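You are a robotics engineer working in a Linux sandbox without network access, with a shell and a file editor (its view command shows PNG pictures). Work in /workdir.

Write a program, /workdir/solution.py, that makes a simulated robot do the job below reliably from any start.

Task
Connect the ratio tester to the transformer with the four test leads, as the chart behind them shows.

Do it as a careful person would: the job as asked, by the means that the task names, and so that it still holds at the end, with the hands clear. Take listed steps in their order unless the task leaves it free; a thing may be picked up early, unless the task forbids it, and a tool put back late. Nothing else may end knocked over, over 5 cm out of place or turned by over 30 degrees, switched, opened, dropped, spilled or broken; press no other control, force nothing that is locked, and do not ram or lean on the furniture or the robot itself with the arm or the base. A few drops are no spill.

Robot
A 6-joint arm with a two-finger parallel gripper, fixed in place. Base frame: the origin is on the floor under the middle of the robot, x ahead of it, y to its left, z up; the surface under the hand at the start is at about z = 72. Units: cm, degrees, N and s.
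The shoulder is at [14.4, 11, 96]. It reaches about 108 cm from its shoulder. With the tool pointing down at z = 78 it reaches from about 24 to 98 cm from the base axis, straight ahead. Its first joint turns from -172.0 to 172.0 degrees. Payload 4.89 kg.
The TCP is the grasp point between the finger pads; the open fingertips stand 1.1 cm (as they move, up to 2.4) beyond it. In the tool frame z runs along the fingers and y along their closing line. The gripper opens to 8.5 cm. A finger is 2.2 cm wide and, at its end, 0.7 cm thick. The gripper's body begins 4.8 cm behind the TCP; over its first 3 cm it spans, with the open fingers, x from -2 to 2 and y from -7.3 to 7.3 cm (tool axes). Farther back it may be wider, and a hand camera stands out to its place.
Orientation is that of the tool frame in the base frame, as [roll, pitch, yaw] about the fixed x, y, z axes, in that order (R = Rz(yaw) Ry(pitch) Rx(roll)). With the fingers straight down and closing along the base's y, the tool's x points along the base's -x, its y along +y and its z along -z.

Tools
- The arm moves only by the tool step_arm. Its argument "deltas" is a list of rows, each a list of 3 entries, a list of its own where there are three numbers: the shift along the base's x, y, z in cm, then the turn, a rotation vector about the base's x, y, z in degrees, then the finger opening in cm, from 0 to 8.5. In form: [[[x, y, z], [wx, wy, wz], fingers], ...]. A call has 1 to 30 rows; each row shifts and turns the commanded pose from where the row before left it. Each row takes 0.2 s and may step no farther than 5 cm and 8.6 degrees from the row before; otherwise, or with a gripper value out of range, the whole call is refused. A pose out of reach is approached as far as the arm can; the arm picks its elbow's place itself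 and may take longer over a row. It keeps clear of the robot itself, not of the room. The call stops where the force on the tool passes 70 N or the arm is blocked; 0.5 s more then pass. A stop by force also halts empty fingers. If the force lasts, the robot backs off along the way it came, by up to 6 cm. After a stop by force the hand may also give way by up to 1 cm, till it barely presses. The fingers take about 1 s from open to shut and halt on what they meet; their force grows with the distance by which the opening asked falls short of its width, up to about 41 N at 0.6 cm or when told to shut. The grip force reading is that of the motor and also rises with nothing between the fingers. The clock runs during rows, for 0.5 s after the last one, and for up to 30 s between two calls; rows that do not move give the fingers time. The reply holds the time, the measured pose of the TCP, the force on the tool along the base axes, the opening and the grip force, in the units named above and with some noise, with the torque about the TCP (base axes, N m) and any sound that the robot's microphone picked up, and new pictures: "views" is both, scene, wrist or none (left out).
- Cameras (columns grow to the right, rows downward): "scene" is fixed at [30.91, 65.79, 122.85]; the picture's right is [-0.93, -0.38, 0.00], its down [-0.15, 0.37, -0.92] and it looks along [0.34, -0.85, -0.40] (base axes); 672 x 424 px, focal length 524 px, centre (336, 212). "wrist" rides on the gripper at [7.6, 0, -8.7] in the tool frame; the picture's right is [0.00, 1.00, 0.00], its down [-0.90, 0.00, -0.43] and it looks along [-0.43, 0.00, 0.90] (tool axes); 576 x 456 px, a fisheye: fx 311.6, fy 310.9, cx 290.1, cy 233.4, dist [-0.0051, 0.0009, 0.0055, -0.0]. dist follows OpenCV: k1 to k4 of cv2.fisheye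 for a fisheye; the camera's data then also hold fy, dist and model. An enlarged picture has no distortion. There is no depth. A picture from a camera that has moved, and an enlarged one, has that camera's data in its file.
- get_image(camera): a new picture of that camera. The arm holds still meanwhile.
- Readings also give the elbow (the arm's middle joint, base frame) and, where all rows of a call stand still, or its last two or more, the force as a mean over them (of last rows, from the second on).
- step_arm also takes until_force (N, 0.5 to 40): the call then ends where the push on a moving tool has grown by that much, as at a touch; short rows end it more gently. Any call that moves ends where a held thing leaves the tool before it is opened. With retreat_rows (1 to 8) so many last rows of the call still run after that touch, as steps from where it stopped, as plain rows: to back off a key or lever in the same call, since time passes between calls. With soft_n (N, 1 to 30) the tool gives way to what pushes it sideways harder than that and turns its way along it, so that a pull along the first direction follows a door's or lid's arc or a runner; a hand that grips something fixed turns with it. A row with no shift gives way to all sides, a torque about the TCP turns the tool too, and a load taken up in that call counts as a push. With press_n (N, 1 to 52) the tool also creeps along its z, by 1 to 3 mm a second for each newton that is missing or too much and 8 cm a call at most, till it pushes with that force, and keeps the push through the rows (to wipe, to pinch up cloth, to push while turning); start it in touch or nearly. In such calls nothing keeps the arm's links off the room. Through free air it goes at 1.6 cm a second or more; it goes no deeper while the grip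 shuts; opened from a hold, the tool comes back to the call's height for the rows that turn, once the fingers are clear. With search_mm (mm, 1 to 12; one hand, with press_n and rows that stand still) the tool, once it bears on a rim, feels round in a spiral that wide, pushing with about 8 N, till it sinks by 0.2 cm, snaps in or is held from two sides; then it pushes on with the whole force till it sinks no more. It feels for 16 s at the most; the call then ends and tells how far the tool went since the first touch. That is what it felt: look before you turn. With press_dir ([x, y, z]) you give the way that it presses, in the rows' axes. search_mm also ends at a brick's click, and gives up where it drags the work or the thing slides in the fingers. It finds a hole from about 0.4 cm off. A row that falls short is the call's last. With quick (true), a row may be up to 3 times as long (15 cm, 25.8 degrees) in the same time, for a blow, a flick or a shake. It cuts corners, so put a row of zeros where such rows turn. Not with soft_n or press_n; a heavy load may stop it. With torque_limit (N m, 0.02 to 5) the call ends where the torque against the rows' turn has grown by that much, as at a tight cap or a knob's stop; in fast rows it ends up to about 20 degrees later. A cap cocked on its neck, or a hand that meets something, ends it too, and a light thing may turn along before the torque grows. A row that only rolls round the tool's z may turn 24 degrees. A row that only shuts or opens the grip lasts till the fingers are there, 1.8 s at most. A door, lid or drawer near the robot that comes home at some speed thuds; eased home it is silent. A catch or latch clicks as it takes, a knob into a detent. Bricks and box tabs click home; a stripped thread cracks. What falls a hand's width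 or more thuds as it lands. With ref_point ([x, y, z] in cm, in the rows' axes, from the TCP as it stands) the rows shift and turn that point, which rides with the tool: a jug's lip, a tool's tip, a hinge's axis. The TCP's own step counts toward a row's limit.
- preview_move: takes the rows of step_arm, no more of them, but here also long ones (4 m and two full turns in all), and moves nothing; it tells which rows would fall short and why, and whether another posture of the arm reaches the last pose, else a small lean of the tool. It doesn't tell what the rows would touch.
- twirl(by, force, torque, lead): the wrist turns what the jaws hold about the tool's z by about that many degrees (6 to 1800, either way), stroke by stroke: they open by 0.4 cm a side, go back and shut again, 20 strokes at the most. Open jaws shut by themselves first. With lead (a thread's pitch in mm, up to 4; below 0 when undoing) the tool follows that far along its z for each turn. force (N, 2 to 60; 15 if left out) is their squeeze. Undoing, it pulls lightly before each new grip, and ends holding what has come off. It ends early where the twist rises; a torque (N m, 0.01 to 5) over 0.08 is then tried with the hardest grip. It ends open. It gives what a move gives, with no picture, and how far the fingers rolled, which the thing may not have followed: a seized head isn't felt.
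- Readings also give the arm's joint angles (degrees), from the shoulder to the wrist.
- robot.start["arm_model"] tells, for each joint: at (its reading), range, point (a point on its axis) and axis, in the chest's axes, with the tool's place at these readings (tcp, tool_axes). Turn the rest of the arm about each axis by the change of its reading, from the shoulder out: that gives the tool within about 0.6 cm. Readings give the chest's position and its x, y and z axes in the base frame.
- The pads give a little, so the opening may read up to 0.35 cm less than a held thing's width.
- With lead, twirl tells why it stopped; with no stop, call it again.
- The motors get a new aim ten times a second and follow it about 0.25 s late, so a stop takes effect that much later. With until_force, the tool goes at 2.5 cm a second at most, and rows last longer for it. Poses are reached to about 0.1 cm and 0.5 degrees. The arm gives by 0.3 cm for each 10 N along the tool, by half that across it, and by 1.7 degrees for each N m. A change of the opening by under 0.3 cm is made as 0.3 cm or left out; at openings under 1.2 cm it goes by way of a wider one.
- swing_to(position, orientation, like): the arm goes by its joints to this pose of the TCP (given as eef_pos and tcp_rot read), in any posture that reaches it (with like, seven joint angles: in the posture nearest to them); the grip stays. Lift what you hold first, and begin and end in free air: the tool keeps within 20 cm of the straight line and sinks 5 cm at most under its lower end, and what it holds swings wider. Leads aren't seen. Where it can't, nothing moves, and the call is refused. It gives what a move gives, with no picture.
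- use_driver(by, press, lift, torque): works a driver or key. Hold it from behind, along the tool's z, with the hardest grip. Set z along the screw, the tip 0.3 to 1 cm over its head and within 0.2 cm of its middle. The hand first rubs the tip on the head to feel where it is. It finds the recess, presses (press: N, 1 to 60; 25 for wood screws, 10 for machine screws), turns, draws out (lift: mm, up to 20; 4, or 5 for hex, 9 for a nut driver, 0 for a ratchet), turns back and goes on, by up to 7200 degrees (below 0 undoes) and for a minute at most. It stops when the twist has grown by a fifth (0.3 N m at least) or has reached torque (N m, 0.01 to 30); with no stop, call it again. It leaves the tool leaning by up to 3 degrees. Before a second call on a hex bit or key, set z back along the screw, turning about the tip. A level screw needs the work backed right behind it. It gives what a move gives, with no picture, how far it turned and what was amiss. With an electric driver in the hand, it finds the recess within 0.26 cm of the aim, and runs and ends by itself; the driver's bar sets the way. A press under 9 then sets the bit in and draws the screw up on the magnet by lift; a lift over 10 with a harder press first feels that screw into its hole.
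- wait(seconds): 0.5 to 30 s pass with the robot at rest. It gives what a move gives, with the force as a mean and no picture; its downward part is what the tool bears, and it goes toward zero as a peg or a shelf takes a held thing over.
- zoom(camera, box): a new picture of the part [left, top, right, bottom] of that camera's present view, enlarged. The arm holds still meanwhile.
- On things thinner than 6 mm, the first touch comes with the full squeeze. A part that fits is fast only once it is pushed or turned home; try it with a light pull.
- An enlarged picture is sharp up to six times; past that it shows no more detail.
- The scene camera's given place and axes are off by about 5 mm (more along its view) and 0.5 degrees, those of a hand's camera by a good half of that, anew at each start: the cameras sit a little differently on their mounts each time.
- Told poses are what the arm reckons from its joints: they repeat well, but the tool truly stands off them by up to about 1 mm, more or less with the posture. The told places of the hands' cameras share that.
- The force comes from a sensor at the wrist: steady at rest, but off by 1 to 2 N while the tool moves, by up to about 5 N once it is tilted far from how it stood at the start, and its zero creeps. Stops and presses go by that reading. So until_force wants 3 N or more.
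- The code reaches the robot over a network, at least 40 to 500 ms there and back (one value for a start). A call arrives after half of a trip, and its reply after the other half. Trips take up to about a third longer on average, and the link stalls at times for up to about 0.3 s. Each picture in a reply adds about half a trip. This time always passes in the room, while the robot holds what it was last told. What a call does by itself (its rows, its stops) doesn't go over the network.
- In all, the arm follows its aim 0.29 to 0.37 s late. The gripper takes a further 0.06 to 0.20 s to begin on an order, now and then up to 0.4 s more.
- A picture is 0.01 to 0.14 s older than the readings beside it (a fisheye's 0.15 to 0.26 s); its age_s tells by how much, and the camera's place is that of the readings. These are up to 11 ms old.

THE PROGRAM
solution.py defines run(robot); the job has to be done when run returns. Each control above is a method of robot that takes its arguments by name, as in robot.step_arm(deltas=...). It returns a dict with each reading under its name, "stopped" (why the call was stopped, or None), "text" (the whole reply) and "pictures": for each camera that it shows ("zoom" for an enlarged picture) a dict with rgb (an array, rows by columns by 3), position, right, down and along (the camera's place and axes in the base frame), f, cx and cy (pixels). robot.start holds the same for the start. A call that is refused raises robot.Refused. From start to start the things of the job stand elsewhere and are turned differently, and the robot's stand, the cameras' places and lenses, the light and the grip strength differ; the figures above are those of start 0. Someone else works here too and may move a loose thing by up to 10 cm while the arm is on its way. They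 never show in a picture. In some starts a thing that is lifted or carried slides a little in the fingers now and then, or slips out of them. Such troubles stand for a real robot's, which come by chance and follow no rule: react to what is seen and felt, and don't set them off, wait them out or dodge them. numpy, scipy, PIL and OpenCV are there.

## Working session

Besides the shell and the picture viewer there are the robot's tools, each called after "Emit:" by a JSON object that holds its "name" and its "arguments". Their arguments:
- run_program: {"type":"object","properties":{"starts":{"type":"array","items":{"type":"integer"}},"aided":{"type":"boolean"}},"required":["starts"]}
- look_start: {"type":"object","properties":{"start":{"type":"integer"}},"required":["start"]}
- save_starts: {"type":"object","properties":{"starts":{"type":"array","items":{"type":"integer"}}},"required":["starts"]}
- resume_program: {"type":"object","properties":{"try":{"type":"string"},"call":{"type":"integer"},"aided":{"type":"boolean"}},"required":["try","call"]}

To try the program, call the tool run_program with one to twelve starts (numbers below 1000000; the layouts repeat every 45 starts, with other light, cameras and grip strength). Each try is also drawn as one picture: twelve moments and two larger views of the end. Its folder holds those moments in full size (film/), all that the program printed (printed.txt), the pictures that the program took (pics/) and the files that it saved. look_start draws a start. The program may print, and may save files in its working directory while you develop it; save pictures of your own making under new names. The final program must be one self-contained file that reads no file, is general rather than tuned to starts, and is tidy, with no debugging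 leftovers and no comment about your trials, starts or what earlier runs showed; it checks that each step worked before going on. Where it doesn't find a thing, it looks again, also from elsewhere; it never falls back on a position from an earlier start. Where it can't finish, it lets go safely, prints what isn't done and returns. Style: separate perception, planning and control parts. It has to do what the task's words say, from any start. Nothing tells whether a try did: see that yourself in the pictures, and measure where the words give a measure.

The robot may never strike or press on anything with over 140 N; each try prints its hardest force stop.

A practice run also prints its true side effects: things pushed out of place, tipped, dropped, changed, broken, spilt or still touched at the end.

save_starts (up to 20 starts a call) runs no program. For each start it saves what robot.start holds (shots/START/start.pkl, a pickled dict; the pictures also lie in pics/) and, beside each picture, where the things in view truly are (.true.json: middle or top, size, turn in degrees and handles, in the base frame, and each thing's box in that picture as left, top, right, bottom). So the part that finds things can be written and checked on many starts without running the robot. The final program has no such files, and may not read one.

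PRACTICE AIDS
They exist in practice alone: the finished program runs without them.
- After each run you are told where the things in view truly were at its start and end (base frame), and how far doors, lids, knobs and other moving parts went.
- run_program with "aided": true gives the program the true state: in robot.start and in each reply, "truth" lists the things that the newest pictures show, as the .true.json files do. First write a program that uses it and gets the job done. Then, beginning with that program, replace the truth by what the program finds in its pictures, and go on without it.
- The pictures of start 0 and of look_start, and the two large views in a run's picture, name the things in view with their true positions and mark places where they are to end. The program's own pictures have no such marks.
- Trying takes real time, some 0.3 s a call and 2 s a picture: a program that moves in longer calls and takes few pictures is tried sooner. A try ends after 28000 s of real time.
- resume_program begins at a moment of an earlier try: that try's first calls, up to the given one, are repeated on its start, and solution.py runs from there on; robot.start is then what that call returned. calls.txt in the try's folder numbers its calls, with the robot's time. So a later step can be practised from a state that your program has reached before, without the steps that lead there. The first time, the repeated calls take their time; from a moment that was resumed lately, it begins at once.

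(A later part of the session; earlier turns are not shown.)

Emit:
{"name": "run_program", "arguments": {"starts": [520032,521698,523364,525030,526696,528362,530028,531694,533360,535026,536692,538358]}}

```text
start 520032: the program ran to its end; ended at 500 s after 328 calls; force stops 0; side effects: none; picture: runs/028_start520032/film.png
truly, at the start (base frame, cm): red test lead middle [53.2, -10.8, 72.2]; red plug middle [62.6, -3.0, 72.6], turned -77.0 degrees; red plug middle [65.1, -13.9, 72.6], turned -77.0 degrees; black test lead middle [53.9, -26.8, 72.4]; black plug middle [67.0, -18.8, 72.6], turned -78.0 degrees; black plug middle [69.4, -29.8, 72.6], turned -78.0 degrees; yellow test lead middle [49.9, -34.4, 72.2]; yellow plug middle [60.3, -28.0, 72.6], turned -85.0 degrees; yellow plug middle [61.2, -39.1, 72.6], turned -85.0 degrees; blue test lead middle [57.0, -63.6, 72.2]; blue plug middle [67.5, -57.5, 72.6], turned -87.0 degrees; blue plug middle [68.1, -68.7, 72.6], turned -87.0 degrees
truly, at the end (base frame, cm): red test lead middle [61.5, -28.7, 74.4]; red plug middle [72.2, -45.6, 77.5], turned -90.0 degrees; red plug middle [72.2, -9.0, 77.5], turned -90.0 degrees; black test lead middle [58.4, -27.3, 74.1]; black plug middle [72.2, -14.0, 77.5], turned -90.0 degrees; black plug middle [72.2, -37.0, 77.5], turned -90.0 degrees; yellow test lead middle [62.9, -37.0, 74.0]; yellow plug middle [72.2, -19.0, 77.5], turned -90.0 degrees; yellow plug middle [72.2, -55.7, 77.5], turned -91.0 degrees; blue test lead middle [61.7, -36.0, 76.4]; blue plug middle [72.2, -51.4, 77.5], turned -90.0 degrees; blue plug middle [72.2, -24.0, 77.5], turned -90.0 degrees
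All four leads are connected.

start 521698: the program ran to its end; ended at 608 s after 367 calls; force stops 0; side effects: none; picture: runs/028_start521698/film.png
truly, at the start (base frame, cm): red test lead middle [54.9, 30.1, 72.2]; red plug middle [66.9, 32.4, 72.6], turned -106.0 degrees; red plug middle [63.7, 21.6, 72.6], turned -106.0 degrees; black test lead middle [48.1, 2.9, 72.2]; black plug middle [60.3, 3.4, 72.6], turned -115.0 degrees; black plug middle [55.5, -6.8, 72.6], turned -115.0 degrees; yellow test lead middle [51.6, -17.6, 72.2]; yellow plug middle [63.5, -14.8, 72.6], turned -104.0 degrees; yellow plug middle [60.7, -25.7, 72.6], turned -104.0 degrees; blue test lead middle [52.0, -47.0, 72.2]; blue plug middle [60.8, -38.6, 72.6], turned -73.0 degrees; blue plug middle [64.0, -49.3, 72.6], turned -73.0 degrees
truly, at the end (base frame, cm): red test lead middle [57.4, -9.4, 74.9]; red plug middle [67.2, -25.6, 77.5], turned -90.0 degrees; red plug middle [67.2, 11.0, 77.5], turned -90.0 degrees; black test lead middle [57.2, -5.6, 73.7]; black plug middle [67.2, 6.0, 77.5], turned -90.0 degrees; black plug middle [67.2, -17.0, 77.5], turned -90.0 degrees; yellow test lead middle [58.6, -18.0, 74.0]; yellow plug middle [67.2, 1.0, 77.5], turned -90.0 degrees; yellow plug middle [67.2, -35.7, 77.5], turned -90.0 degrees; blue test lead middle [57.0, -16.5, 74.7]; blue plug middle [67.2, -31.4, 77.5], turned -90.0 degrees; blue plug middle [67.2, -4.0, 77.5], turned -90.0 degrees
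All four leads are connected.

start 523364: the program ran to its end; ended at 665 s after 417 calls; force stops 0; side effects: none; picture: runs/028_start523364/film.png
truly, at the start (base frame, cm): red test lead middle [57.2, 25.1, 72.2]; red plug middle [69.0, 28.2, 72.6], turned -102.0 degrees; red plug middle [66.6, 17.3, 72.6], turned -102.0 degrees; black test lead middle [56.3, 0.8, 72.2]; black plug middle [68.3, 3.0, 72.6], turned -107.0 degrees; black plug middle [65.0, -7.7, 72.6], turned -107.0 degrees; yellow test lead middle [55.6, -22.8, 72.2]; yellow plug middle [67.0, -18.2, 72.6], turned -96.0 degrees; yellow plug middle [65.9, -29.4, 72.6], turned -96.0 degrees; blue test lead middle [58.6, -43.8, 72.2]; blue plug middle [69.1, -37.4, 72.6], turned -86.0 degrees; blue plug middle [69.9, -48.6, 72.6], turned -86.0 degrees
truly, at the end (base frame, cm): red test lead middle [62.3, -9.2, 74.9]; red plug middle [72.2, -25.6, 77.5], turned -90.0 degrees; red plug middle [72.2, 11.0, 77.5], turned -90.0 degrees; black test lead middle [62.0, -5.8, 73.7]; black plug middle [72.2, 6.0, 77.5], turned -90.0 degrees; black plug middle [72.2, -17.0, 77.5], turned -90.0 degrees; yellow test lead middle [63.4, -17.6, 74.9]; yellow plug middle [72.2, 1.0, 77.5], turned -90.0 degrees; yellow plug middle [72.2, -35.7, 77.5], turned -90.0 degrees; blue test lead middle [61.6, -16.6, 76.8]; blue plug middle [72.2, -31.4, 77.5], turned -90.0 degrees; blue plug middle [72.2, -4.0, 77.5], turned -90.0 degrees
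All four leads are connected.

start 525030: the program ran to its end; ended at 604 s after 377 calls; force stops 0; side effects: none; picture: runs/028_start525030/film.png
truly, at the start (base frame, cm): red test lead middle [57.1, 12.3, 72.2]; red plug middle [66.3, 20.5, 72.6], turned -75.0 degrees; red plug middle [69.1, 9.6, 72.6], turned -75.0 degrees; black test lead middle [44.4, -15.6, 72.3]; black plug middle [55.1, -9.8, 72.6], turned -89.0 degrees; black plug middle [55.4, -21.0, 72.6], turned -89.0 degrees; yellow test lead middle [34.7, -20.5, 72.1]; yellow plug middle [45.2, -14.3, 72.6], turned -87.0 degrees; yellow plug middle [45.9, -25.5, 72.6], turned -87.0 degrees; blue test lead middle [45.5, -47.3, 72.2]; blue plug middle [57.6, -49.2, 72.6], turned -126.0 degrees; blue plug middle [51.0, -58.2, 72.6], turned -126.0 degrees
truly, at the end (base frame, cm): red test lead middle [52.2, -18.9, 74.9]; red plug middle [62.2, -35.6, 77.5], turned -90.0 degrees; red plug middle [62.2, 1.0, 77.5], turned -90.0 degrees; black test lead middle [52.0, -15.4, 73.7]; black plug middle [62.2, -4.0, 77.5], turned -90.0 degrees; black plug middle [62.2, -27.0, 77.5], turned -90.0 degrees; yellow test lead middle [53.3, -27.5, 73.8]; yellow plug middle [62.2, -9.0, 77.5], turned -90.0 degrees; yellow plug middle [62.2, -45.7, 77.5], turned -90.0 degrees; blue test lead middle [51.4, -25.7, 74.6]; blue plug middle [62.2, -41.4, 77.5], turned -90.0 degrees; blue plug middle [62.2, -14.0, 77.5], turned -90.0 degrees
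All four leads are connected.

start 526696: the program ran to its end; ended at 579 s after 384 calls; force stops 0; side effects: none; picture: runs/028_start526696/film.png
truly, at the start (base frame, cm): red test lead middle [46.5, 1.1, 72.2]; red plug middle [52.5, 11.8, 72.6], turned -56.0 degrees; red plug middle [58.7, 2.5, 72.6], turned -56.0 degrees; black test lead middle [39.3, -16.9, 72.3]; black plug middle [50.0, -10.9, 72.6], turned -87.0 degrees; black plug middle [50.4, -22.1, 72.7], turned -88.0 degrees; yellow test lead middle [43.6, -30.6, 72.2]; yellow plug middle [54.7, -25.6, 72.6], turned -94.0 degrees; yellow plug middle [54.0, -36.8, 72.6], turned -93.0 degrees; blue test lead middle [36.9, -54.9, 72.2]; blue plug middle [48.9, -52.5, 72.6], turned -106.0 degrees; blue plug middle [45.8, -63.2, 72.6], turned -106.0 degrees
truly, at the end (base frame, cm): red test lead middle [47.0, -24.1, 74.9]; red plug middle [57.2, -40.6, 77.5], turned -90.0 degrees; red plug middle [57.2, -4.0, 77.5], turned -90.0 degrees; black test lead middle [47.5, -22.0, 74.2]; black plug middle [57.2, -9.0, 77.5], turned -90.0 degrees; black plug middle [57.2, -32.0, 77.5], turned -90.0 degrees; yellow test lead middle [48.5, -32.3, 73.9]; yellow plug middle [57.2, -14.0, 77.5], turned -90.0 degrees; yellow plug middle [57.2, -50.7, 77.5], turned -90.0 degrees; blue test lead middle [47.1, -29.0, 74.0]; blue plug middle [57.2, -46.4, 77.5], turned -90.0 degrees; blue plug middle [57.2, -19.0, 77.5], turned -90.0 degrees
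All four leads are connected.

start 528362: the program ran to its end; ended at 513 s after 312 calls; force stops 0; side effects: none; picture: runs/028_start528362/film.png
truly, at the start (base frame, cm): red test lead middle [43.9, 14.3, 72.2]; red plug middle [54.9, 19.6, 72.6], turned -91.0 degrees; red plug middle [54.7, 8.4, 72.6], turned -91.0 degrees; black test lead middle [47.8, -5.6, 72.2]; black plug middle [58.1, 1.0, 72.6], turned -84.0 degrees; black plug middle [59.2, -10.1, 72.6], turned -84.0 degrees; yellow test lead middle [40.3, -20.4, 72.3]; yellow plug middle [50.8, -15.4, 72.6], turned -88.0 degrees; yellow plug middle [51.2, -26.7, 72.7], turned -94.0 degrees; blue test lead middle [42.0, -32.6, 72.2]; blue plug middle [54.3, -31.7, 72.6], turned -114.0 degrees; blue plug middle [49.8, -41.9, 72.6], turned -114.0 degrees
truly, at the end (base frame, cm): red test lead middle [52.6, -9.3, 75.4]; red plug middle [62.2, -25.6, 77.5], turned -90.0 degrees; red plug middle [62.2, 11.0, 77.5], turned -90.0 degrees; black test lead middle [53.1, -4.2, 73.7]; black plug middle [62.2, 6.0, 77.5], turned -90.0 degrees; black plug middle [62.2, -17.0, 77.5], turned -90.0 degrees; yellow test lead middle [53.0, -18.8, 74.4]; yellow plug middle [62.2, 1.0, 77.5], turned -90.0 degrees; yellow plug middle [62.2, -35.7, 77.5], turned -90.0 degrees; blue test lead middle [51.5, -15.6, 74.7]; blue plug middle [62.2, -31.4, 77.5], turned -90.0 degrees; blue plug middle [62.2, -4.0, 77.5], turned -90.0 degrees
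All four leads are connected.

start 530028: the program ran to its end; ended at 578 s after 380 calls; force stops 0; side effects: none; picture: runs/028_start530028/film.png
truly, at the start (base frame, cm): red test lead middle [56.9, 17.6, 72.2]; red plug middle [67.3, 24.0, 72.6], turned -86.0 degrees; red plug middle [68.1, 12.8, 72.6], turned -86.0 degrees; black test lead middle [45.7, -9.1, 72.2]; black plug middle [56.0, -2.3, 72.6], turned -81.0 degrees; black plug middle [56.4, -13.3, 72.6], turned -86.0 degrees; yellow test lead middle [48.8, -24.9, 72.2]; yellow plug middle [59.6, -19.2, 72.6], turned -87.0 degrees; yellow plug middle [59.5, -30.4, 72.6], turned -90.0 degrees; blue test lead middle [48.5, -42.9, 72.2]; blue plug middle [59.5, -37.7, 72.6], turned -92.0 degrees; blue plug middle [59.1, -48.9, 72.6], turned -92.0 degrees
truly, at the end (base frame, cm): red test lead middle [57.4, -14.1, 74.9]; red plug middle [67.2, -30.6, 77.5], turned -90.0 degrees; red plug middle [67.2, 6.0, 77.5], turned -90.0 degrees; black test lead middle [57.1, -10.6, 73.7]; black plug middle [67.2, 1.0, 77.5], turned -90.0 degrees; black plug middle [67.2, -22.0, 77.5], turned -90.0 degrees; yellow test lead middle [58.6, -22.9, 74.1]; yellow plug middle [67.2, -4.0, 77.5], turned -89.0 degrees; yellow plug middle [67.2, -40.7, 77.5], turned -90.0 degrees; blue test lead middle [56.6, -20.9, 74.8]; blue plug middle [67.2, -36.4, 77.5], turned -90.0 degrees; blue plug middle [67.2, -9.0, 77.5], turned -90.0 degrees
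All four leads are connected.

start 531694: the program ran to its end; ended at 510 s after 346 calls; force stops 0; side effects: none; picture: runs/028_start531694/film.png
truly, at the start (base frame, cm): red test lead middle [48.7, -7.3, 72.2]; red plug middle [60.5, -4.0, 72.6], turned -102.0 degrees; red plug middle [58.2, -15.0, 72.6], turned -102.0 degrees; black test lead middle [48.5, -24.2, 72.2]; black plug middle [60.5, -21.4, 72.6], turned -104.0 degrees; black plug middle [57.7, -32.3, 72.6], turned -104.0 degrees; yellow test lead middle [51.3, -43.3, 72.2]; yellow plug middle [61.9, -37.3, 72.6], turned -88.0 degrees; yellow plug middle [62.3, -48.5, 72.6], turned -88.0 degrees; blue test lead middle [46.1, -60.2, 72.2]; blue plug middle [55.2, -52.0, 72.6], turned -75.0 degrees; blue plug middle [58.1, -62.8, 72.6], turned -75.0 degrees
truly, at the end (base frame, cm): red test lead middle [57.2, -29.1, 74.9]; red plug middle [67.2, -45.6, 77.5], turned -90.0 degrees; red plug middle [67.2, -9.0, 77.5], turned -90.0 degrees; black test lead middle [57.0, -25.7, 73.7]; black plug middle [67.2, -14.0, 77.5], turned -90.0 degrees; black plug middle [67.2, -37.0, 77.5], turned -90.0 degrees; yellow test lead middle [58.5, -37.5, 73.9]; yellow plug middle [67.2, -19.0, 77.5], turned -89.0 degrees; yellow plug middle [67.2, -55.7, 77.5], turned -90.0 degrees; blue test lead middle [56.5, -35.9, 74.8]; blue plug middle [67.2, -51.4, 77.5], turned -90.0 degrees; blue plug middle [67.2, -24.0, 77.5], turned -90.0 degrees
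All four leads are connected.

start 533360: the program ran to its end; ended at 545 s after 347 calls; force stops 0; side effects: none; picture: runs/028_start533360/film.png
truly, at the start (base frame, cm): red test lead middle [62.4, 15.5, 72.2]; red plug middle [74.6, 16.5, 72.6], turned -112.0 degrees; red plug middle [70.4, 6.2, 72.6], turned -112.0 degrees; black test lead middle [57.7, -22.3, 72.3]; black plug middle [67.4, -14.8, 72.6], turned -80.0 degrees; black plug middle [69.4, -25.9, 72.6], turned -80.0 degrees; yellow test lead middle [51.3, -34.7, 72.2]; yellow plug middle [62.4, -29.7, 72.7], turned -94.0 degrees; yellow plug middle [61.8, -40.9, 72.6], turned -93.0 degrees; blue test lead middle [52.7, -54.8, 72.2]; blue plug middle [64.8, -53.1, 72.6], turned -109.0 degrees; blue plug middle [61.1, -63.6, 72.6], turned -109.0 degrees
truly, at the end (base frame, cm): red test lead middle [62.4, -24.1, 75.0]; red plug middle [72.2, -40.6, 77.5], turned -90.0 degrees; red plug middle [72.2, -4.0, 77.5], turned -90.0 degrees; black test lead middle [61.9, -20.7, 73.7]; black plug middle [72.2, -9.0, 77.5], turned -90.0 degrees; black plug middle [72.2, -32.0, 77.5], turned -90.0 degrees; yellow test lead middle [63.6, -32.9, 74.1]; yellow plug middle [72.2, -14.0, 77.5], turned -89.0 degrees; yellow plug middle [72.2, -50.7, 77.5], turned -90.0 degrees; blue test lead middle [61.3, -30.8, 74.8]; blue plug middle [72.2, -46.4, 77.5], turned -90.0 degrees; blue plug middle [72.2, -19.0, 77.5], turned -90.0 degrees
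All four leads are connected.

start 535026: the program ran to its end; ended at 699 s after 361 calls; force stops 0; side effects: none; picture: runs/028_start535026/film.png
truly, at the start (base frame, cm): red test lead middle [46.4, 12.7, 72.2]; red plug middle [57.1, 18.6, 72.6], turned -89.0 degrees; red plug middle [57.4, 7.4, 72.6], turned -89.0 degrees; black test lead middle [42.8, -11.2, 72.3]; black plug middle [54.0, -6.1, 72.6], turned -93.0 degrees; black plug middle [53.4, -17.4, 72.7], turned -92.0 degrees; yellow test lead middle [44.9, -23.5, 72.2]; yellow plug middle [57.1, -24.1, 72.6], turned -120.0 degrees; yellow plug middle [51.5, -33.8, 72.6], turned -120.0 degrees; blue test lead middle [47.2, -55.2, 72.2]; blue plug middle [56.7, -47.5, 72.6], turned -78.0 degrees; blue plug middle [58.9, -58.4, 72.6], turned -78.0 degrees
truly, at the end (base frame, cm): red test lead middle [52.4, -19.4, 74.9]; red plug middle [62.2, -35.6, 77.5], turned -90.0 degrees; red plug middle [62.2, 1.0, 77.5], turned -90.0 degrees; black test lead middle [52.1, -15.7, 73.7]; black plug middle [62.2, -4.0, 77.5], turned -90.0 degrees; black plug middle [62.2, -27.0, 77.5], turned -90.0 degrees; yellow test lead middle [53.6, -27.9, 74.0]; yellow plug middle [62.2, -9.0, 77.5], turned -89.0 degrees; yellow plug middle [62.2, -45.7, 77.5], turned -91.0 degrees; blue test lead middle [51.9, -26.5, 74.7]; blue plug middle [62.2, -41.4, 77.5], turned -90.0 degrees; blue plug middle [62.2, -14.0, 77.5], turned -90.0 degrees
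All four leads are connected.

start 536692: the program ran to its end; ended at 639 s after 329 calls; force stops 0; side effects: none; picture: runs/028_start536692/film.png
truly, at the start (base frame, cm): red test lead middle [52.0, 11.6, 72.2]; red plug middle [64.1, 9.8, 72.6], turned -126.0 degrees; red plug middle [57.5, 0.7, 72.6], turned -126.0 degrees; black test lead middle [50.6, -13.1, 72.2]; black plug middle [62.1, -8.9, 72.6], turned -97.0 degrees; black plug middle [60.7, -20.0, 72.6], turned -97.0 degrees; yellow test lead middle [45.8, -31.7, 72.3]; yellow plug middle [56.2, -24.2, 72.6], turned -81.0 degrees; yellow plug middle [56.7, -35.2, 72.6], turned -80.0 degrees; blue test lead middle [47.2, -47.0, 72.3]; blue plug middle [59.2, -45.8, 72.6], turned -111.0 degrees; blue plug middle [55.1, -56.2, 72.6], turned -112.0 degrees
truly, at the end (base frame, cm): red test lead middle [57.2, -19.0, 75.0]; red plug middle [67.2, -35.6, 77.5], turned -90.0 degrees; red plug middle [67.2, 1.0, 77.5], turned -90.0 degrees; black test lead middle [57.1, -15.6, 73.6]; black plug middle [67.2, -4.0, 77.5], turned -90.0 degrees; black plug middle [67.2, -27.0, 77.5], turned -90.0 degrees; yellow test lead middle [57.9, -28.0, 74.7]; yellow plug middle [67.2, -9.0, 77.5], turned -90.0 degrees; yellow plug middle [67.2, -45.7, 77.5], turned -91.0 degrees; blue test lead middle [55.8, -25.5, 74.9]; blue plug middle [67.2, -41.4, 77.5], turned -90.0 degrees; blue plug middle [67.2, -14.0, 77.5], turned -90.0 degrees
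All four leads are connected.

start 538358: the program ran to its end; ended at 739 s after 442 calls; force stops 0; side effects: none; picture: runs/028_start538358/film.png
truly, at the start (base frame, cm): red test lead middle [60.4, 11.7, 72.2]; red plug middle [67.4, 21.8, 72.6], turned -62.0 degrees; red plug middle [72.7, 11.9, 72.6], turned -62.0 degrees; black test lead middle [49.5, -13.4, 72.2]; black plug middle [61.6, -11.4, 72.6], turned -108.0 degrees; black plug middle [58.2, -22.1, 72.6], turned -108.0 degrees; yellow test lead middle [50.0, -37.4, 72.2]; yellow plug middle [59.5, -30.0, 72.6], turned -80.0 degrees; yellow plug middle [61.5, -40.9, 72.6], turned -80.0 degrees; blue test lead middle [46.7, -53.2, 72.2]; blue plug middle [56.5, -47.9, 72.6], turned -83.0 degrees; blue plug middle [58.2, -57.3, 72.6], turned -88.0 degrees
truly, at the end (base frame, cm): red test lead middle [57.3, -19.0, 75.0]; red plug middle [67.2, -35.6, 77.5], turned -90.0 degrees; red plug middle [67.2, 1.0, 77.5], turned -90.0 degrees; black test lead middle [57.1, -15.5, 73.7]; black plug middle [67.2, -4.0, 77.5], turned -90.0 degrees; black plug middle [67.2, -27.0, 77.5], turned -90.0 degrees; yellow test lead middle [58.5, -27.5, 74.8]; yellow plug middle [67.2, -9.0, 77.5], turned -90.0 degrees; yellow plug middle [67.2, -45.7, 77.5], turned -90.0 degrees; blue test lead middle [56.1, -25.5, 75.0]; blue plug middle [67.2, -41.4, 77.5], turned -90.0 degrees; blue plug middle [67.2, -14.0, 77.5], turned -90.0 degrees
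All four leads are connected.
```

```bash
cd /workdir && cmp solution.py runs/028_start538358/solution.py && echo same; ls runs | tail -3; cat runs/028_start538358/calls.txt | sed -n '60,66p' | cut -c1-260
```

```text
same
028_start535026
028_start536692
028_start538358
60 99.8 s step_arm
61 101.0 s wait
62 101.1 s zoom
63 104.2 s step_arm
64 106.5 s step_arm
65 107.8 s wait
66 107.9 s zoom
```

Emit:
{"name": "run_program", "arguments": {"starts": [540024,541690,543356,545022,546688,548354,550020,551686,553352,555018,556684]}}

```text
start 540024: the program ran to its end; ended at 637 s after 345 calls; force stops 0; side effects: none; picture: runs/029_start540024/film.png
truly, at the start (base frame, cm): red test lead middle [37.1, -2.2, 72.2]; red plug middle [48.5, 2.4, 72.6], turned -95.0 degrees; red plug middle [47.5, -8.7, 72.6], turned -95.0 degrees; black test lead middle [41.9, -18.4, 72.2]; black plug middle [53.7, -15.1, 72.6], turned -101.0 degrees; black plug middle [51.5, -26.1, 72.6], turned -101.0 degrees; yellow test lead middle [37.6, -44.3, 72.2]; yellow plug middle [48.9, -39.8, 72.6], turned -95.0 degrees; yellow plug middle [47.9, -51.0, 72.6], turned -95.0 degrees; blue test lead middle [38.4, -59.7, 72.2]; blue plug middle [49.8, -55.2, 72.6], turned -96.0 degrees; blue plug middle [48.6, -66.4, 72.6], turned -96.0 degrees
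truly, at the end (base frame, cm): red test lead middle [47.2, -29.0, 75.0]; red plug middle [57.2, -45.6, 77.5], turned -90.0 degrees; red plug middle [57.2, -9.0, 77.5], turned -90.0 degrees; black test lead middle [47.1, -25.5, 73.7]; black plug middle [57.2, -14.0, 77.5], turned -90.0 degrees; black plug middle [57.2, -37.0, 77.5], turned -90.0 degrees; yellow test lead middle [48.2, -37.7, 74.8]; yellow plug middle [57.2, -19.0, 77.5], turned -90.0 degrees; yellow plug middle [57.2, -55.7, 77.5], turned -90.0 degrees; blue test lead middle [46.0, -35.4, 75.0]; blue plug middle [57.2, -51.4, 77.5], turned -90.0 degrees; blue plug middle [57.2, -24.0, 77.5], turned -90.0 degrees
All four leads are connected.

start 541690: the program ran to its end; ended at 471 s after 314 calls; force stops 0; side effects: none; picture: runs/029_start541690/film.png
truly, at the start (base frame, cm): red test lead middle [35.7, 0.0, 72.3]; red plug middle [44.9, 8.1, 72.6], turned -76.0 degrees; red plug middle [47.6, -2.8, 72.7], turned -76.0 degrees; black test lead middle [40.0, -12.8, 72.3]; black plug middle [52.1, -10.7, 72.6], turned -105.0 degrees; black plug middle [48.7, -21.4, 72.6], turned -108.0 degrees; yellow test lead middle [39.6, -24.5, 72.2]; yellow plug middle [49.3, -17.1, 72.6], turned -80.0 degrees; yellow plug middle [51.2, -28.1, 72.6], turned -80.0 degrees; blue test lead middle [34.1, -49.2, 72.2]; blue plug middle [45.6, -45.1, 72.6], turned -98.0 degrees; blue plug middle [44.1, -56.2, 72.6], turned -98.0 degrees
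truly, at the end (base frame, cm): red test lead middle [47.0, -19.2, 75.1]; red plug middle [57.2, -35.6, 77.5], turned -90.0 degrees; red plug middle [57.2, 1.0, 77.5], turned -90.0 degrees; black test lead middle [47.1, -15.5, 73.7]; black plug middle [57.2, -4.0, 77.5], turned -90.0 degrees; black plug middle [57.2, -27.0, 77.5], turned -90.0 degrees; yellow test lead middle [48.5, -27.4, 74.0]; yellow plug middle [57.2, -9.0, 77.5], turned -90.0 degrees; yellow plug middle [57.2, -45.7, 77.5], turned -90.0 degrees; blue test lead middle [46.3, -25.9, 74.8]; blue plug middle [57.2, -41.4, 77.5], turned -90.0 degrees; blue plug middle [57.2, -14.0, 77.5], turned -90.0 degrees
All four leads are connected.

start 543356: the program ran to its end; ended at 618 s after 377 calls; force stops 0; side effects: none; picture: runs/029_start543356/film.png
truly, at the start (base frame, cm): red test lead middle [62.3, 13.4, 72.2]; red plug middle [72.9, 19.5, 72.6], turned -87.0 degrees; red plug middle [73.5, 8.3, 72.6], turned -87.0 degrees; black test lead middle [56.5, -6.0, 72.2]; black plug middle [68.7, -7.5, 72.6], turned -124.0 degrees; black plug middle [62.4, -16.8, 72.6], turned -124.0 degrees; yellow test lead middle [50.4, -26.4, 72.2]; yellow plug middle [62.4, -24.1, 72.6], turned -106.0 degrees; yellow plug middle [59.3, -34.9, 72.6], turned -106.0 degrees; blue test lead middle [49.5, -45.1, 72.2]; blue plug middle [61.6, -43.5, 72.6], turned -110.0 degrees; blue plug middle [57.9, -54.0, 72.6], turned -110.0 degrees
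truly, at the end (base frame, cm): red test lead middle [62.4, -19.4, 74.9]; red plug middle [72.2, -35.6, 77.5], turned -90.0 degrees; red plug middle [72.2, 1.0, 77.5], turned -90.0 degrees; black test lead middle [62.2, -15.7, 73.7]; black plug middle [72.2, -4.0, 77.5], turned -90.0 degrees; black plug middle [72.2, -27.0, 77.5], turned -90.0 degrees; yellow test lead middle [63.7, -27.8, 74.2]; yellow plug middle [72.2, -9.0, 77.5], turned -89.0 degrees; yellow plug middle [72.2, -45.7, 77.5], turned -90.0 degrees; blue test lead middle [61.1, -26.4, 74.8]; blue plug middle [72.2, -41.4, 77.5], turned -90.0 degrees; blue plug middle [72.2, -14.0, 77.5], turned -90.0 degrees
All four leads are connected.

start 545022: the program ran to its end; ended at 521 s after 317 calls; force stops 0; side effects: none; picture: runs/029_start545022/film.png
truly, at the start (base frame, cm): red test lead middle [49.4, 9.8, 72.2]; red plug middle [58.2, 18.4, 72.6], turned -73.0 degrees; red plug middle [61.5, 7.7, 72.6], turned -73.0 degrees; black test lead middle [49.9, -11.0, 72.2]; black plug middle [56.4, -0.6, 72.6], turned -59.0 degrees; black plug middle [62.1, -10.2, 72.6], turned -59.0 degrees; yellow test lead middle [47.0, -28.7, 72.2]; yellow plug middle [56.0, -20.4, 72.6], turned -75.0 degrees; yellow plug middle [58.9, -31.2, 72.6], turned -75.0 degrees; blue test lead middle [49.7, -47.9, 72.2]; blue plug middle [58.9, -39.8, 72.6], turned -76.0 degrees; blue plug middle [61.6, -50.6, 72.6], turned -76.0 degrees
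truly, at the end (base frame, cm): red test lead middle [57.8, -14.3, 75.7]; red plug middle [67.2, -30.6, 77.5], turned -90.0 degrees; red plug middle [67.2, 6.0, 77.5], turned -90.0 degrees; black test lead middle [58.3, -9.2, 73.7]; black plug middle [67.2, 1.0, 77.5], turned -90.0 degrees; black plug middle [67.2, -22.0, 77.5], turned -90.0 degrees; yellow test lead middle [57.9, -23.7, 74.3]; yellow plug middle [67.2, -4.0, 77.5], turned -90.0 degrees; yellow plug middle [67.2, -40.7, 77.5], turned -90.0 degrees; blue test lead middle [56.9, -20.3, 74.6]; blue plug middle [67.2, -36.4, 77.5], turned -90.0 degrees; blue plug middle [67.2, -9.0, 77.5], turned -90.0 degrees
All four leads are connected.

start 546688: the program ran to its end; ended at 518 s after 341 calls; force stops 0; side effects: none; picture: runs/029_start546688/film.png
truly, at the start (base frame, cm): red test lead middle [58.0, 10.8, 72.2]; red plug middle [70.2, 10.7, 72.6], turned -118.0 degrees; red plug middle [65.1, 0.7, 72.6], turned -118.0 degrees; black test lead middle [54.0, -10.1, 72.2]; black plug middle [64.6, -3.9, 72.6], turned -87.0 degrees; black plug middle [65.2, -15.1, 72.6], turned -87.0 degrees; yellow test lead middle [54.8, -36.2, 72.2]; yellow plug middle [63.5, -28.1, 72.6], turned -72.0 degrees; yellow plug middle [66.5, -38.9, 72.6], turned -77.0 degrees; blue test lead middle [56.7, -52.6, 72.2]; blue plug middle [68.5, -49.5, 72.6], turned -99.0 degrees; blue plug middle [66.0, -60.4, 72.6], turned -103.0 degrees
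truly, at the end (base frame, cm): red test lead middle [62.2, -19.3, 74.9]; red plug middle [72.2, -35.6, 77.5], turned -90.0 degrees; red plug middle [72.2, 1.0, 77.5], turned -90.0 degrees; black test lead middle [62.0, -15.8, 73.7]; black plug middle [72.2, -4.0, 77.5], turned -90.0 degrees; black plug middle [72.2, -27.0, 77.5], turned -90.0 degrees; yellow test lead middle [63.4, -27.5, 74.8]; yellow plug middle [72.2, -9.0, 77.5], turned -90.0 degrees; yellow plug middle [72.2, -45.7, 77.5], turned -90.0 degrees; blue test lead middle [61.9, -27.0, 76.7]; blue plug middle [72.2, -41.4, 77.5], turned -90.0 degrees; blue plug middle [72.2, -14.0, 77.5], turned -90.0 degrees
All four leads are connected.

start 548354: the program ran to its end; ended at 781 s after 436 calls; force stops 0; side effects: none; picture: runs/029_start548354/film.png
truly, at the start (base frame, cm): red test lead middle [69.6, 27.1, 72.2]; red plug middle [81.9, 27.0, 72.6], turned -118.0 degrees; red plug middle [76.7, 17.0, 72.6], turned -118.0 degrees; black test lead middle [55.8, 0.4, 72.2]; black plug middle [64.8, 8.6, 72.6], turned -75.0 degrees; black plug middle [67.8, -2.2, 72.6], turned -75.0 degrees; yellow test lead middle [51.6, -30.6, 72.2]; yellow plug middle [61.4, -23.3, 72.6], turned -81.0 degrees; yellow plug middle [63.3, -34.4, 72.6], turned -81.0 degrees; blue test lead middle [47.5, -42.0, 72.3]; blue plug middle [58.8, -37.7, 72.7], turned -98.0 degrees; blue plug middle [57.8, -49.1, 72.6], turned -96.0 degrees
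truly, at the end (base frame, cm): red test lead middle [62.5, -14.2, 74.8]; red plug middle [72.2, -30.6, 77.5], turned -90.0 degrees; red plug middle [72.2, 6.0, 77.5], turned -90.0 degrees; black test lead middle [63.0, -14.5, 73.8]; black plug middle [72.2, -22.0, 77.5], turned -90.0 degrees; black plug middle [72.2, 1.0, 77.5], turned -90.0 degrees; yellow test lead middle [63.4, -22.9, 73.8]; yellow plug middle [72.2, -4.0, 77.5], turned -90.0 degrees; yellow plug middle [72.2, -40.7, 77.5], turned -90.0 degrees; blue test lead middle [62.2, -21.1, 74.6]; blue plug middle [72.2, -36.4, 77.5], turned -90.0 degrees; blue plug middle [72.2, -9.0, 77.5], turned -90.0 degrees
All four leads are connected.

start 550020: the program ran to its end; ended at 550 s after 312 calls; force stops 0; side effects: none; picture: runs/029_start550020/film.png
truly, at the start (base frame, cm): red test lead middle [48.1, 7.1, 72.2]; red plug middle [59.8, 10.6, 72.6], turned -100.0 degrees; red plug middle [57.8, -0.4, 72.6], turned -100.0 degrees; black test lead middle [51.0, -13.1, 72.2]; black plug middle [60.3, -5.2, 72.6], turned -77.0 degrees; black plug middle [62.8, -16.1, 72.6], turned -76.0 degrees; yellow test lead middle [46.4, -23.8, 72.3]; yellow plug middle [58.7, -24.1, 72.7], turned -118.0 degrees; yellow plug middle [53.1, -34.0, 72.6], turned -119.0 degrees; blue test lead middle [48.9, -51.9, 72.2]; blue plug middle [56.2, -42.0, 72.6], turned -64.0 degrees; blue plug middle [61.2, -52.1, 72.6], turned -64.0 degrees
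truly, at the end (base frame, cm): red test lead middle [57.8, -19.4, 75.6]; red plug middle [67.2, -35.6, 77.5], turned -90.0 degrees; red plug middle [67.2, 1.0, 77.5], turned -90.0 degrees; black test lead middle [58.3, -14.1, 73.7]; black plug middle [67.2, -4.0, 77.5], turned -90.0 degrees; black plug middle [67.2, -27.0, 77.5], turned -90.0 degrees; yellow test lead middle [58.2, -28.8, 74.3]; yellow plug middle [67.2, -9.0, 77.5], turned -90.0 degrees; yellow plug middle [67.2, -45.7, 77.5], turned -91.0 degrees; blue test lead middle [56.8, -25.6, 74.7]; blue plug middle [67.2, -41.4, 77.5], turned -90.0 degrees; blue plug middle [67.2, -14.0, 77.5], turned -90.0 degrees
All four leads are connected.

start 551686: the program ran to its end; ended at 594 s after 363 calls; force stops 0; side effects: none; picture: runs/029_start551686/film.png
truly, at the start (base frame, cm): red test lead middle [42.6, -15.8, 72.3]; red plug middle [53.5, -10.2, 72.6], turned -89.0 degrees; red plug middle [53.5, -21.5, 72.6], turned -92.0 degrees; black test lead middle [39.8, -24.2, 72.3]; black plug middle [50.1, -17.4, 72.7], turned -86.0 degrees; black plug middle [50.9, -28.6, 72.6], turned -86.0 degrees; yellow test lead middle [41.1, -39.8, 72.3]; yellow plug middle [53.1, -37.0, 72.6], turned -104.0 degrees; yellow plug middle [50.2, -47.9, 72.6], turned -100.0 degrees; blue test lead middle [38.6, -43.0, 72.3]; blue plug middle [50.9, -43.1, 72.7], turned -115.0 degrees; blue plug middle [45.6, -53.1, 72.6], turned -118.0 degrees
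truly, at the end (base frame, cm): red test lead middle [47.2, -25.0, 74.9]; red plug middle [57.2, -9.0, 77.5], turned -90.0 degrees; red plug middle [57.2, -45.6, 77.5], turned -91.0 degrees; black test lead middle [47.3, -24.0, 74.7]; black plug middle [57.2, -14.0, 77.5], turned -90.0 degrees; black plug middle [57.2, -37.0, 77.5], turned -90.0 degrees; yellow test lead middle [47.4, -36.3, 74.8]; yellow plug middle [57.2, -19.0, 77.5], turned -90.0 degrees; yellow plug middle [57.2, -55.7, 77.5], turned -91.0 degrees; blue test lead middle [46.8, -41.4, 74.6]; blue plug middle [57.2, -24.0, 77.5], turned -90.0 degrees; blue plug middle [57.2, -51.4, 77.5], turned -90.0 degrees
All four leads are connected.

start 553352: the program ran to its end; ended at 729 s after 369 calls; force stops 0; side effects: none; picture: runs/029_start553352/film.png
truly, at the start (base frame, cm): red test lead middle [45.5, 9.4, 72.2]; red plug middle [57.6, 11.0, 72.6], turned -109.0 degrees; red plug middle [53.9, 0.5, 72.6], turned -109.0 degrees; black test lead middle [42.5, -13.1, 72.2]; black plug middle [51.7, -5.0, 72.6], turned -76.0 degrees; black plug middle [54.5, -15.8, 72.6], turned -76.0 degrees; yellow test lead middle [47.0, -28.4, 72.2]; yellow plug middle [58.3, -23.7, 72.6], turned -95.0 degrees; yellow plug middle [57.4, -34.9, 72.6], turned -95.0 degrees; blue test lead middle [46.6, -51.7, 72.2]; blue plug middle [54.9, -42.7, 72.6], turned -70.0 degrees; blue plug middle [58.7, -53.2, 72.6], turned -70.0 degrees
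truly, at the end (base frame, cm): red test lead middle [53.0, -14.2, 75.1]; red plug middle [62.2, -30.6, 77.5], turned -90.0 degrees; red plug middle [62.2, 6.0, 77.5], turned -90.0 degrees; black test lead middle [52.2, -10.3, 73.7]; black plug middle [62.2, 1.0, 77.5], turned -90.0 degrees; black plug middle [62.2, -22.0, 77.5], turned -90.0 degrees; yellow test lead middle [52.5, -20.8, 75.2]; yellow plug middle [62.2, -40.7, 77.5], turned -90.0 degrees; yellow plug middle [62.2, -4.0, 77.5], turned -90.0 degrees; blue test lead middle [51.8, -25.8, 75.8]; blue plug middle [62.2, -36.4, 77.5], turned -90.0 degrees; blue plug middle [62.2, -9.0, 77.5], turned -90.0 degrees
All four leads are connected.

start 555018: the program ran to its end; ended at 634 s after 396 calls; force stops 0; side effects: none; picture: runs/029_start555018/film.png
truly, at the start (base frame, cm): red test lead middle [67.0, 10.2, 72.2]; red plug middle [77.6, 16.3, 72.6], turned -87.0 degrees; red plug middle [78.2, 5.2, 72.6], turned -87.0 degrees; black test lead middle [56.3, -15.1, 72.2]; black plug middle [68.6, -15.8, 72.6], turned -120.0 degrees; black plug middle [62.9, -25.5, 72.6], turned -120.0 degrees; yellow test lead middle [53.5, -38.5, 72.3]; yellow plug middle [61.2, -33.3, 72.7], turned -65.0 degrees; yellow plug middle [64.8, -44.1, 72.6], turned -67.0 degrees; blue test lead middle [43.1, -44.0, 71.3]; blue plug middle [55.0, -41.3, 72.7], turned -106.0 degrees; blue plug middle [52.1, -52.2, 72.7], turned -105.0 degrees
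truly, at the end (base frame, cm): red test lead middle [62.3, -24.1, 74.7]; red plug middle [72.2, -40.6, 77.5], turned -90.0 degrees; red plug middle [72.2, -4.0, 77.5], turned -90.0 degrees; black test lead middle [62.2, -20.6, 73.7]; black plug middle [72.2, -9.0, 77.5], turned -90.0 degrees; black plug middle [72.2, -32.0, 77.5], turned -90.0 degrees; yellow test lead middle [64.3, -32.1, 75.0]; yellow plug middle [72.2, -14.0, 77.5], turned -89.0 degrees; yellow plug middle [72.2, -50.7, 77.5], turned -90.0 degrees; blue test lead middle [61.9, -28.5, 74.2]; blue plug middle [72.2, -46.4, 77.5], turned -90.0 degrees; blue plug middle [72.2, -19.0, 77.5], turned -90.0 degrees
All four leads are connected.

start 556684: the program ran to its end; ended at 512 s after 336 calls; force stops 0; side effects: none; picture: runs/029_start556684/film.png
truly, at the start (base frame, cm): red test lead middle [54.9, 10.7, 72.2]; red plug middle [67.1, 9.7, 72.6], turned -122.0 degrees; red plug middle [61.2, 0.2, 72.6], turned -122.0 degrees; black test lead middle [56.6, -11.9, 72.2]; black plug middle [68.5, -8.9, 72.6], turned -103.0 degrees; black plug middle [66.0, -19.8, 72.6], turned -103.0 degrees; yellow test lead middle [56.0, -32.1, 72.2]; yellow plug middle [67.6, -28.5, 72.6], turned -100.0 degrees; yellow plug middle [65.7, -39.5, 72.6], turned -100.0 degrees; blue test lead middle [55.9, -49.7, 72.2]; blue plug middle [67.7, -46.5, 72.6], turned -102.0 degrees; blue plug middle [65.3, -57.4, 72.6], turned -102.0 degrees
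truly, at the end (base frame, cm): red test lead middle [62.4, -24.6, 75.0]; red plug middle [72.2, -40.6, 77.5], turned -90.0 degrees; red plug middle [72.2, -4.0, 77.5], turned -90.0 degrees; black test lead middle [62.0, -20.7, 73.7]; black plug middle [72.2, -9.0, 77.5], turned -90.0 degrees; black plug middle [72.2, -32.0, 77.5], turned -90.0 degrees; yellow test lead middle [64.4, -31.9, 74.0]; yellow plug middle [72.2, -14.0, 77.5], turned -90.0 degrees; yellow plug middle [72.2, -50.7, 77.5], turned -91.0 degrees; blue test lead middle [62.9, -32.9, 74.8]; blue plug middle [72.2, -46.4, 77.5], turned -90.0 degrees; blue plug middle [72.2, -19.0, 77.5], turned -90.0 degrees
All four leads are connected.
```

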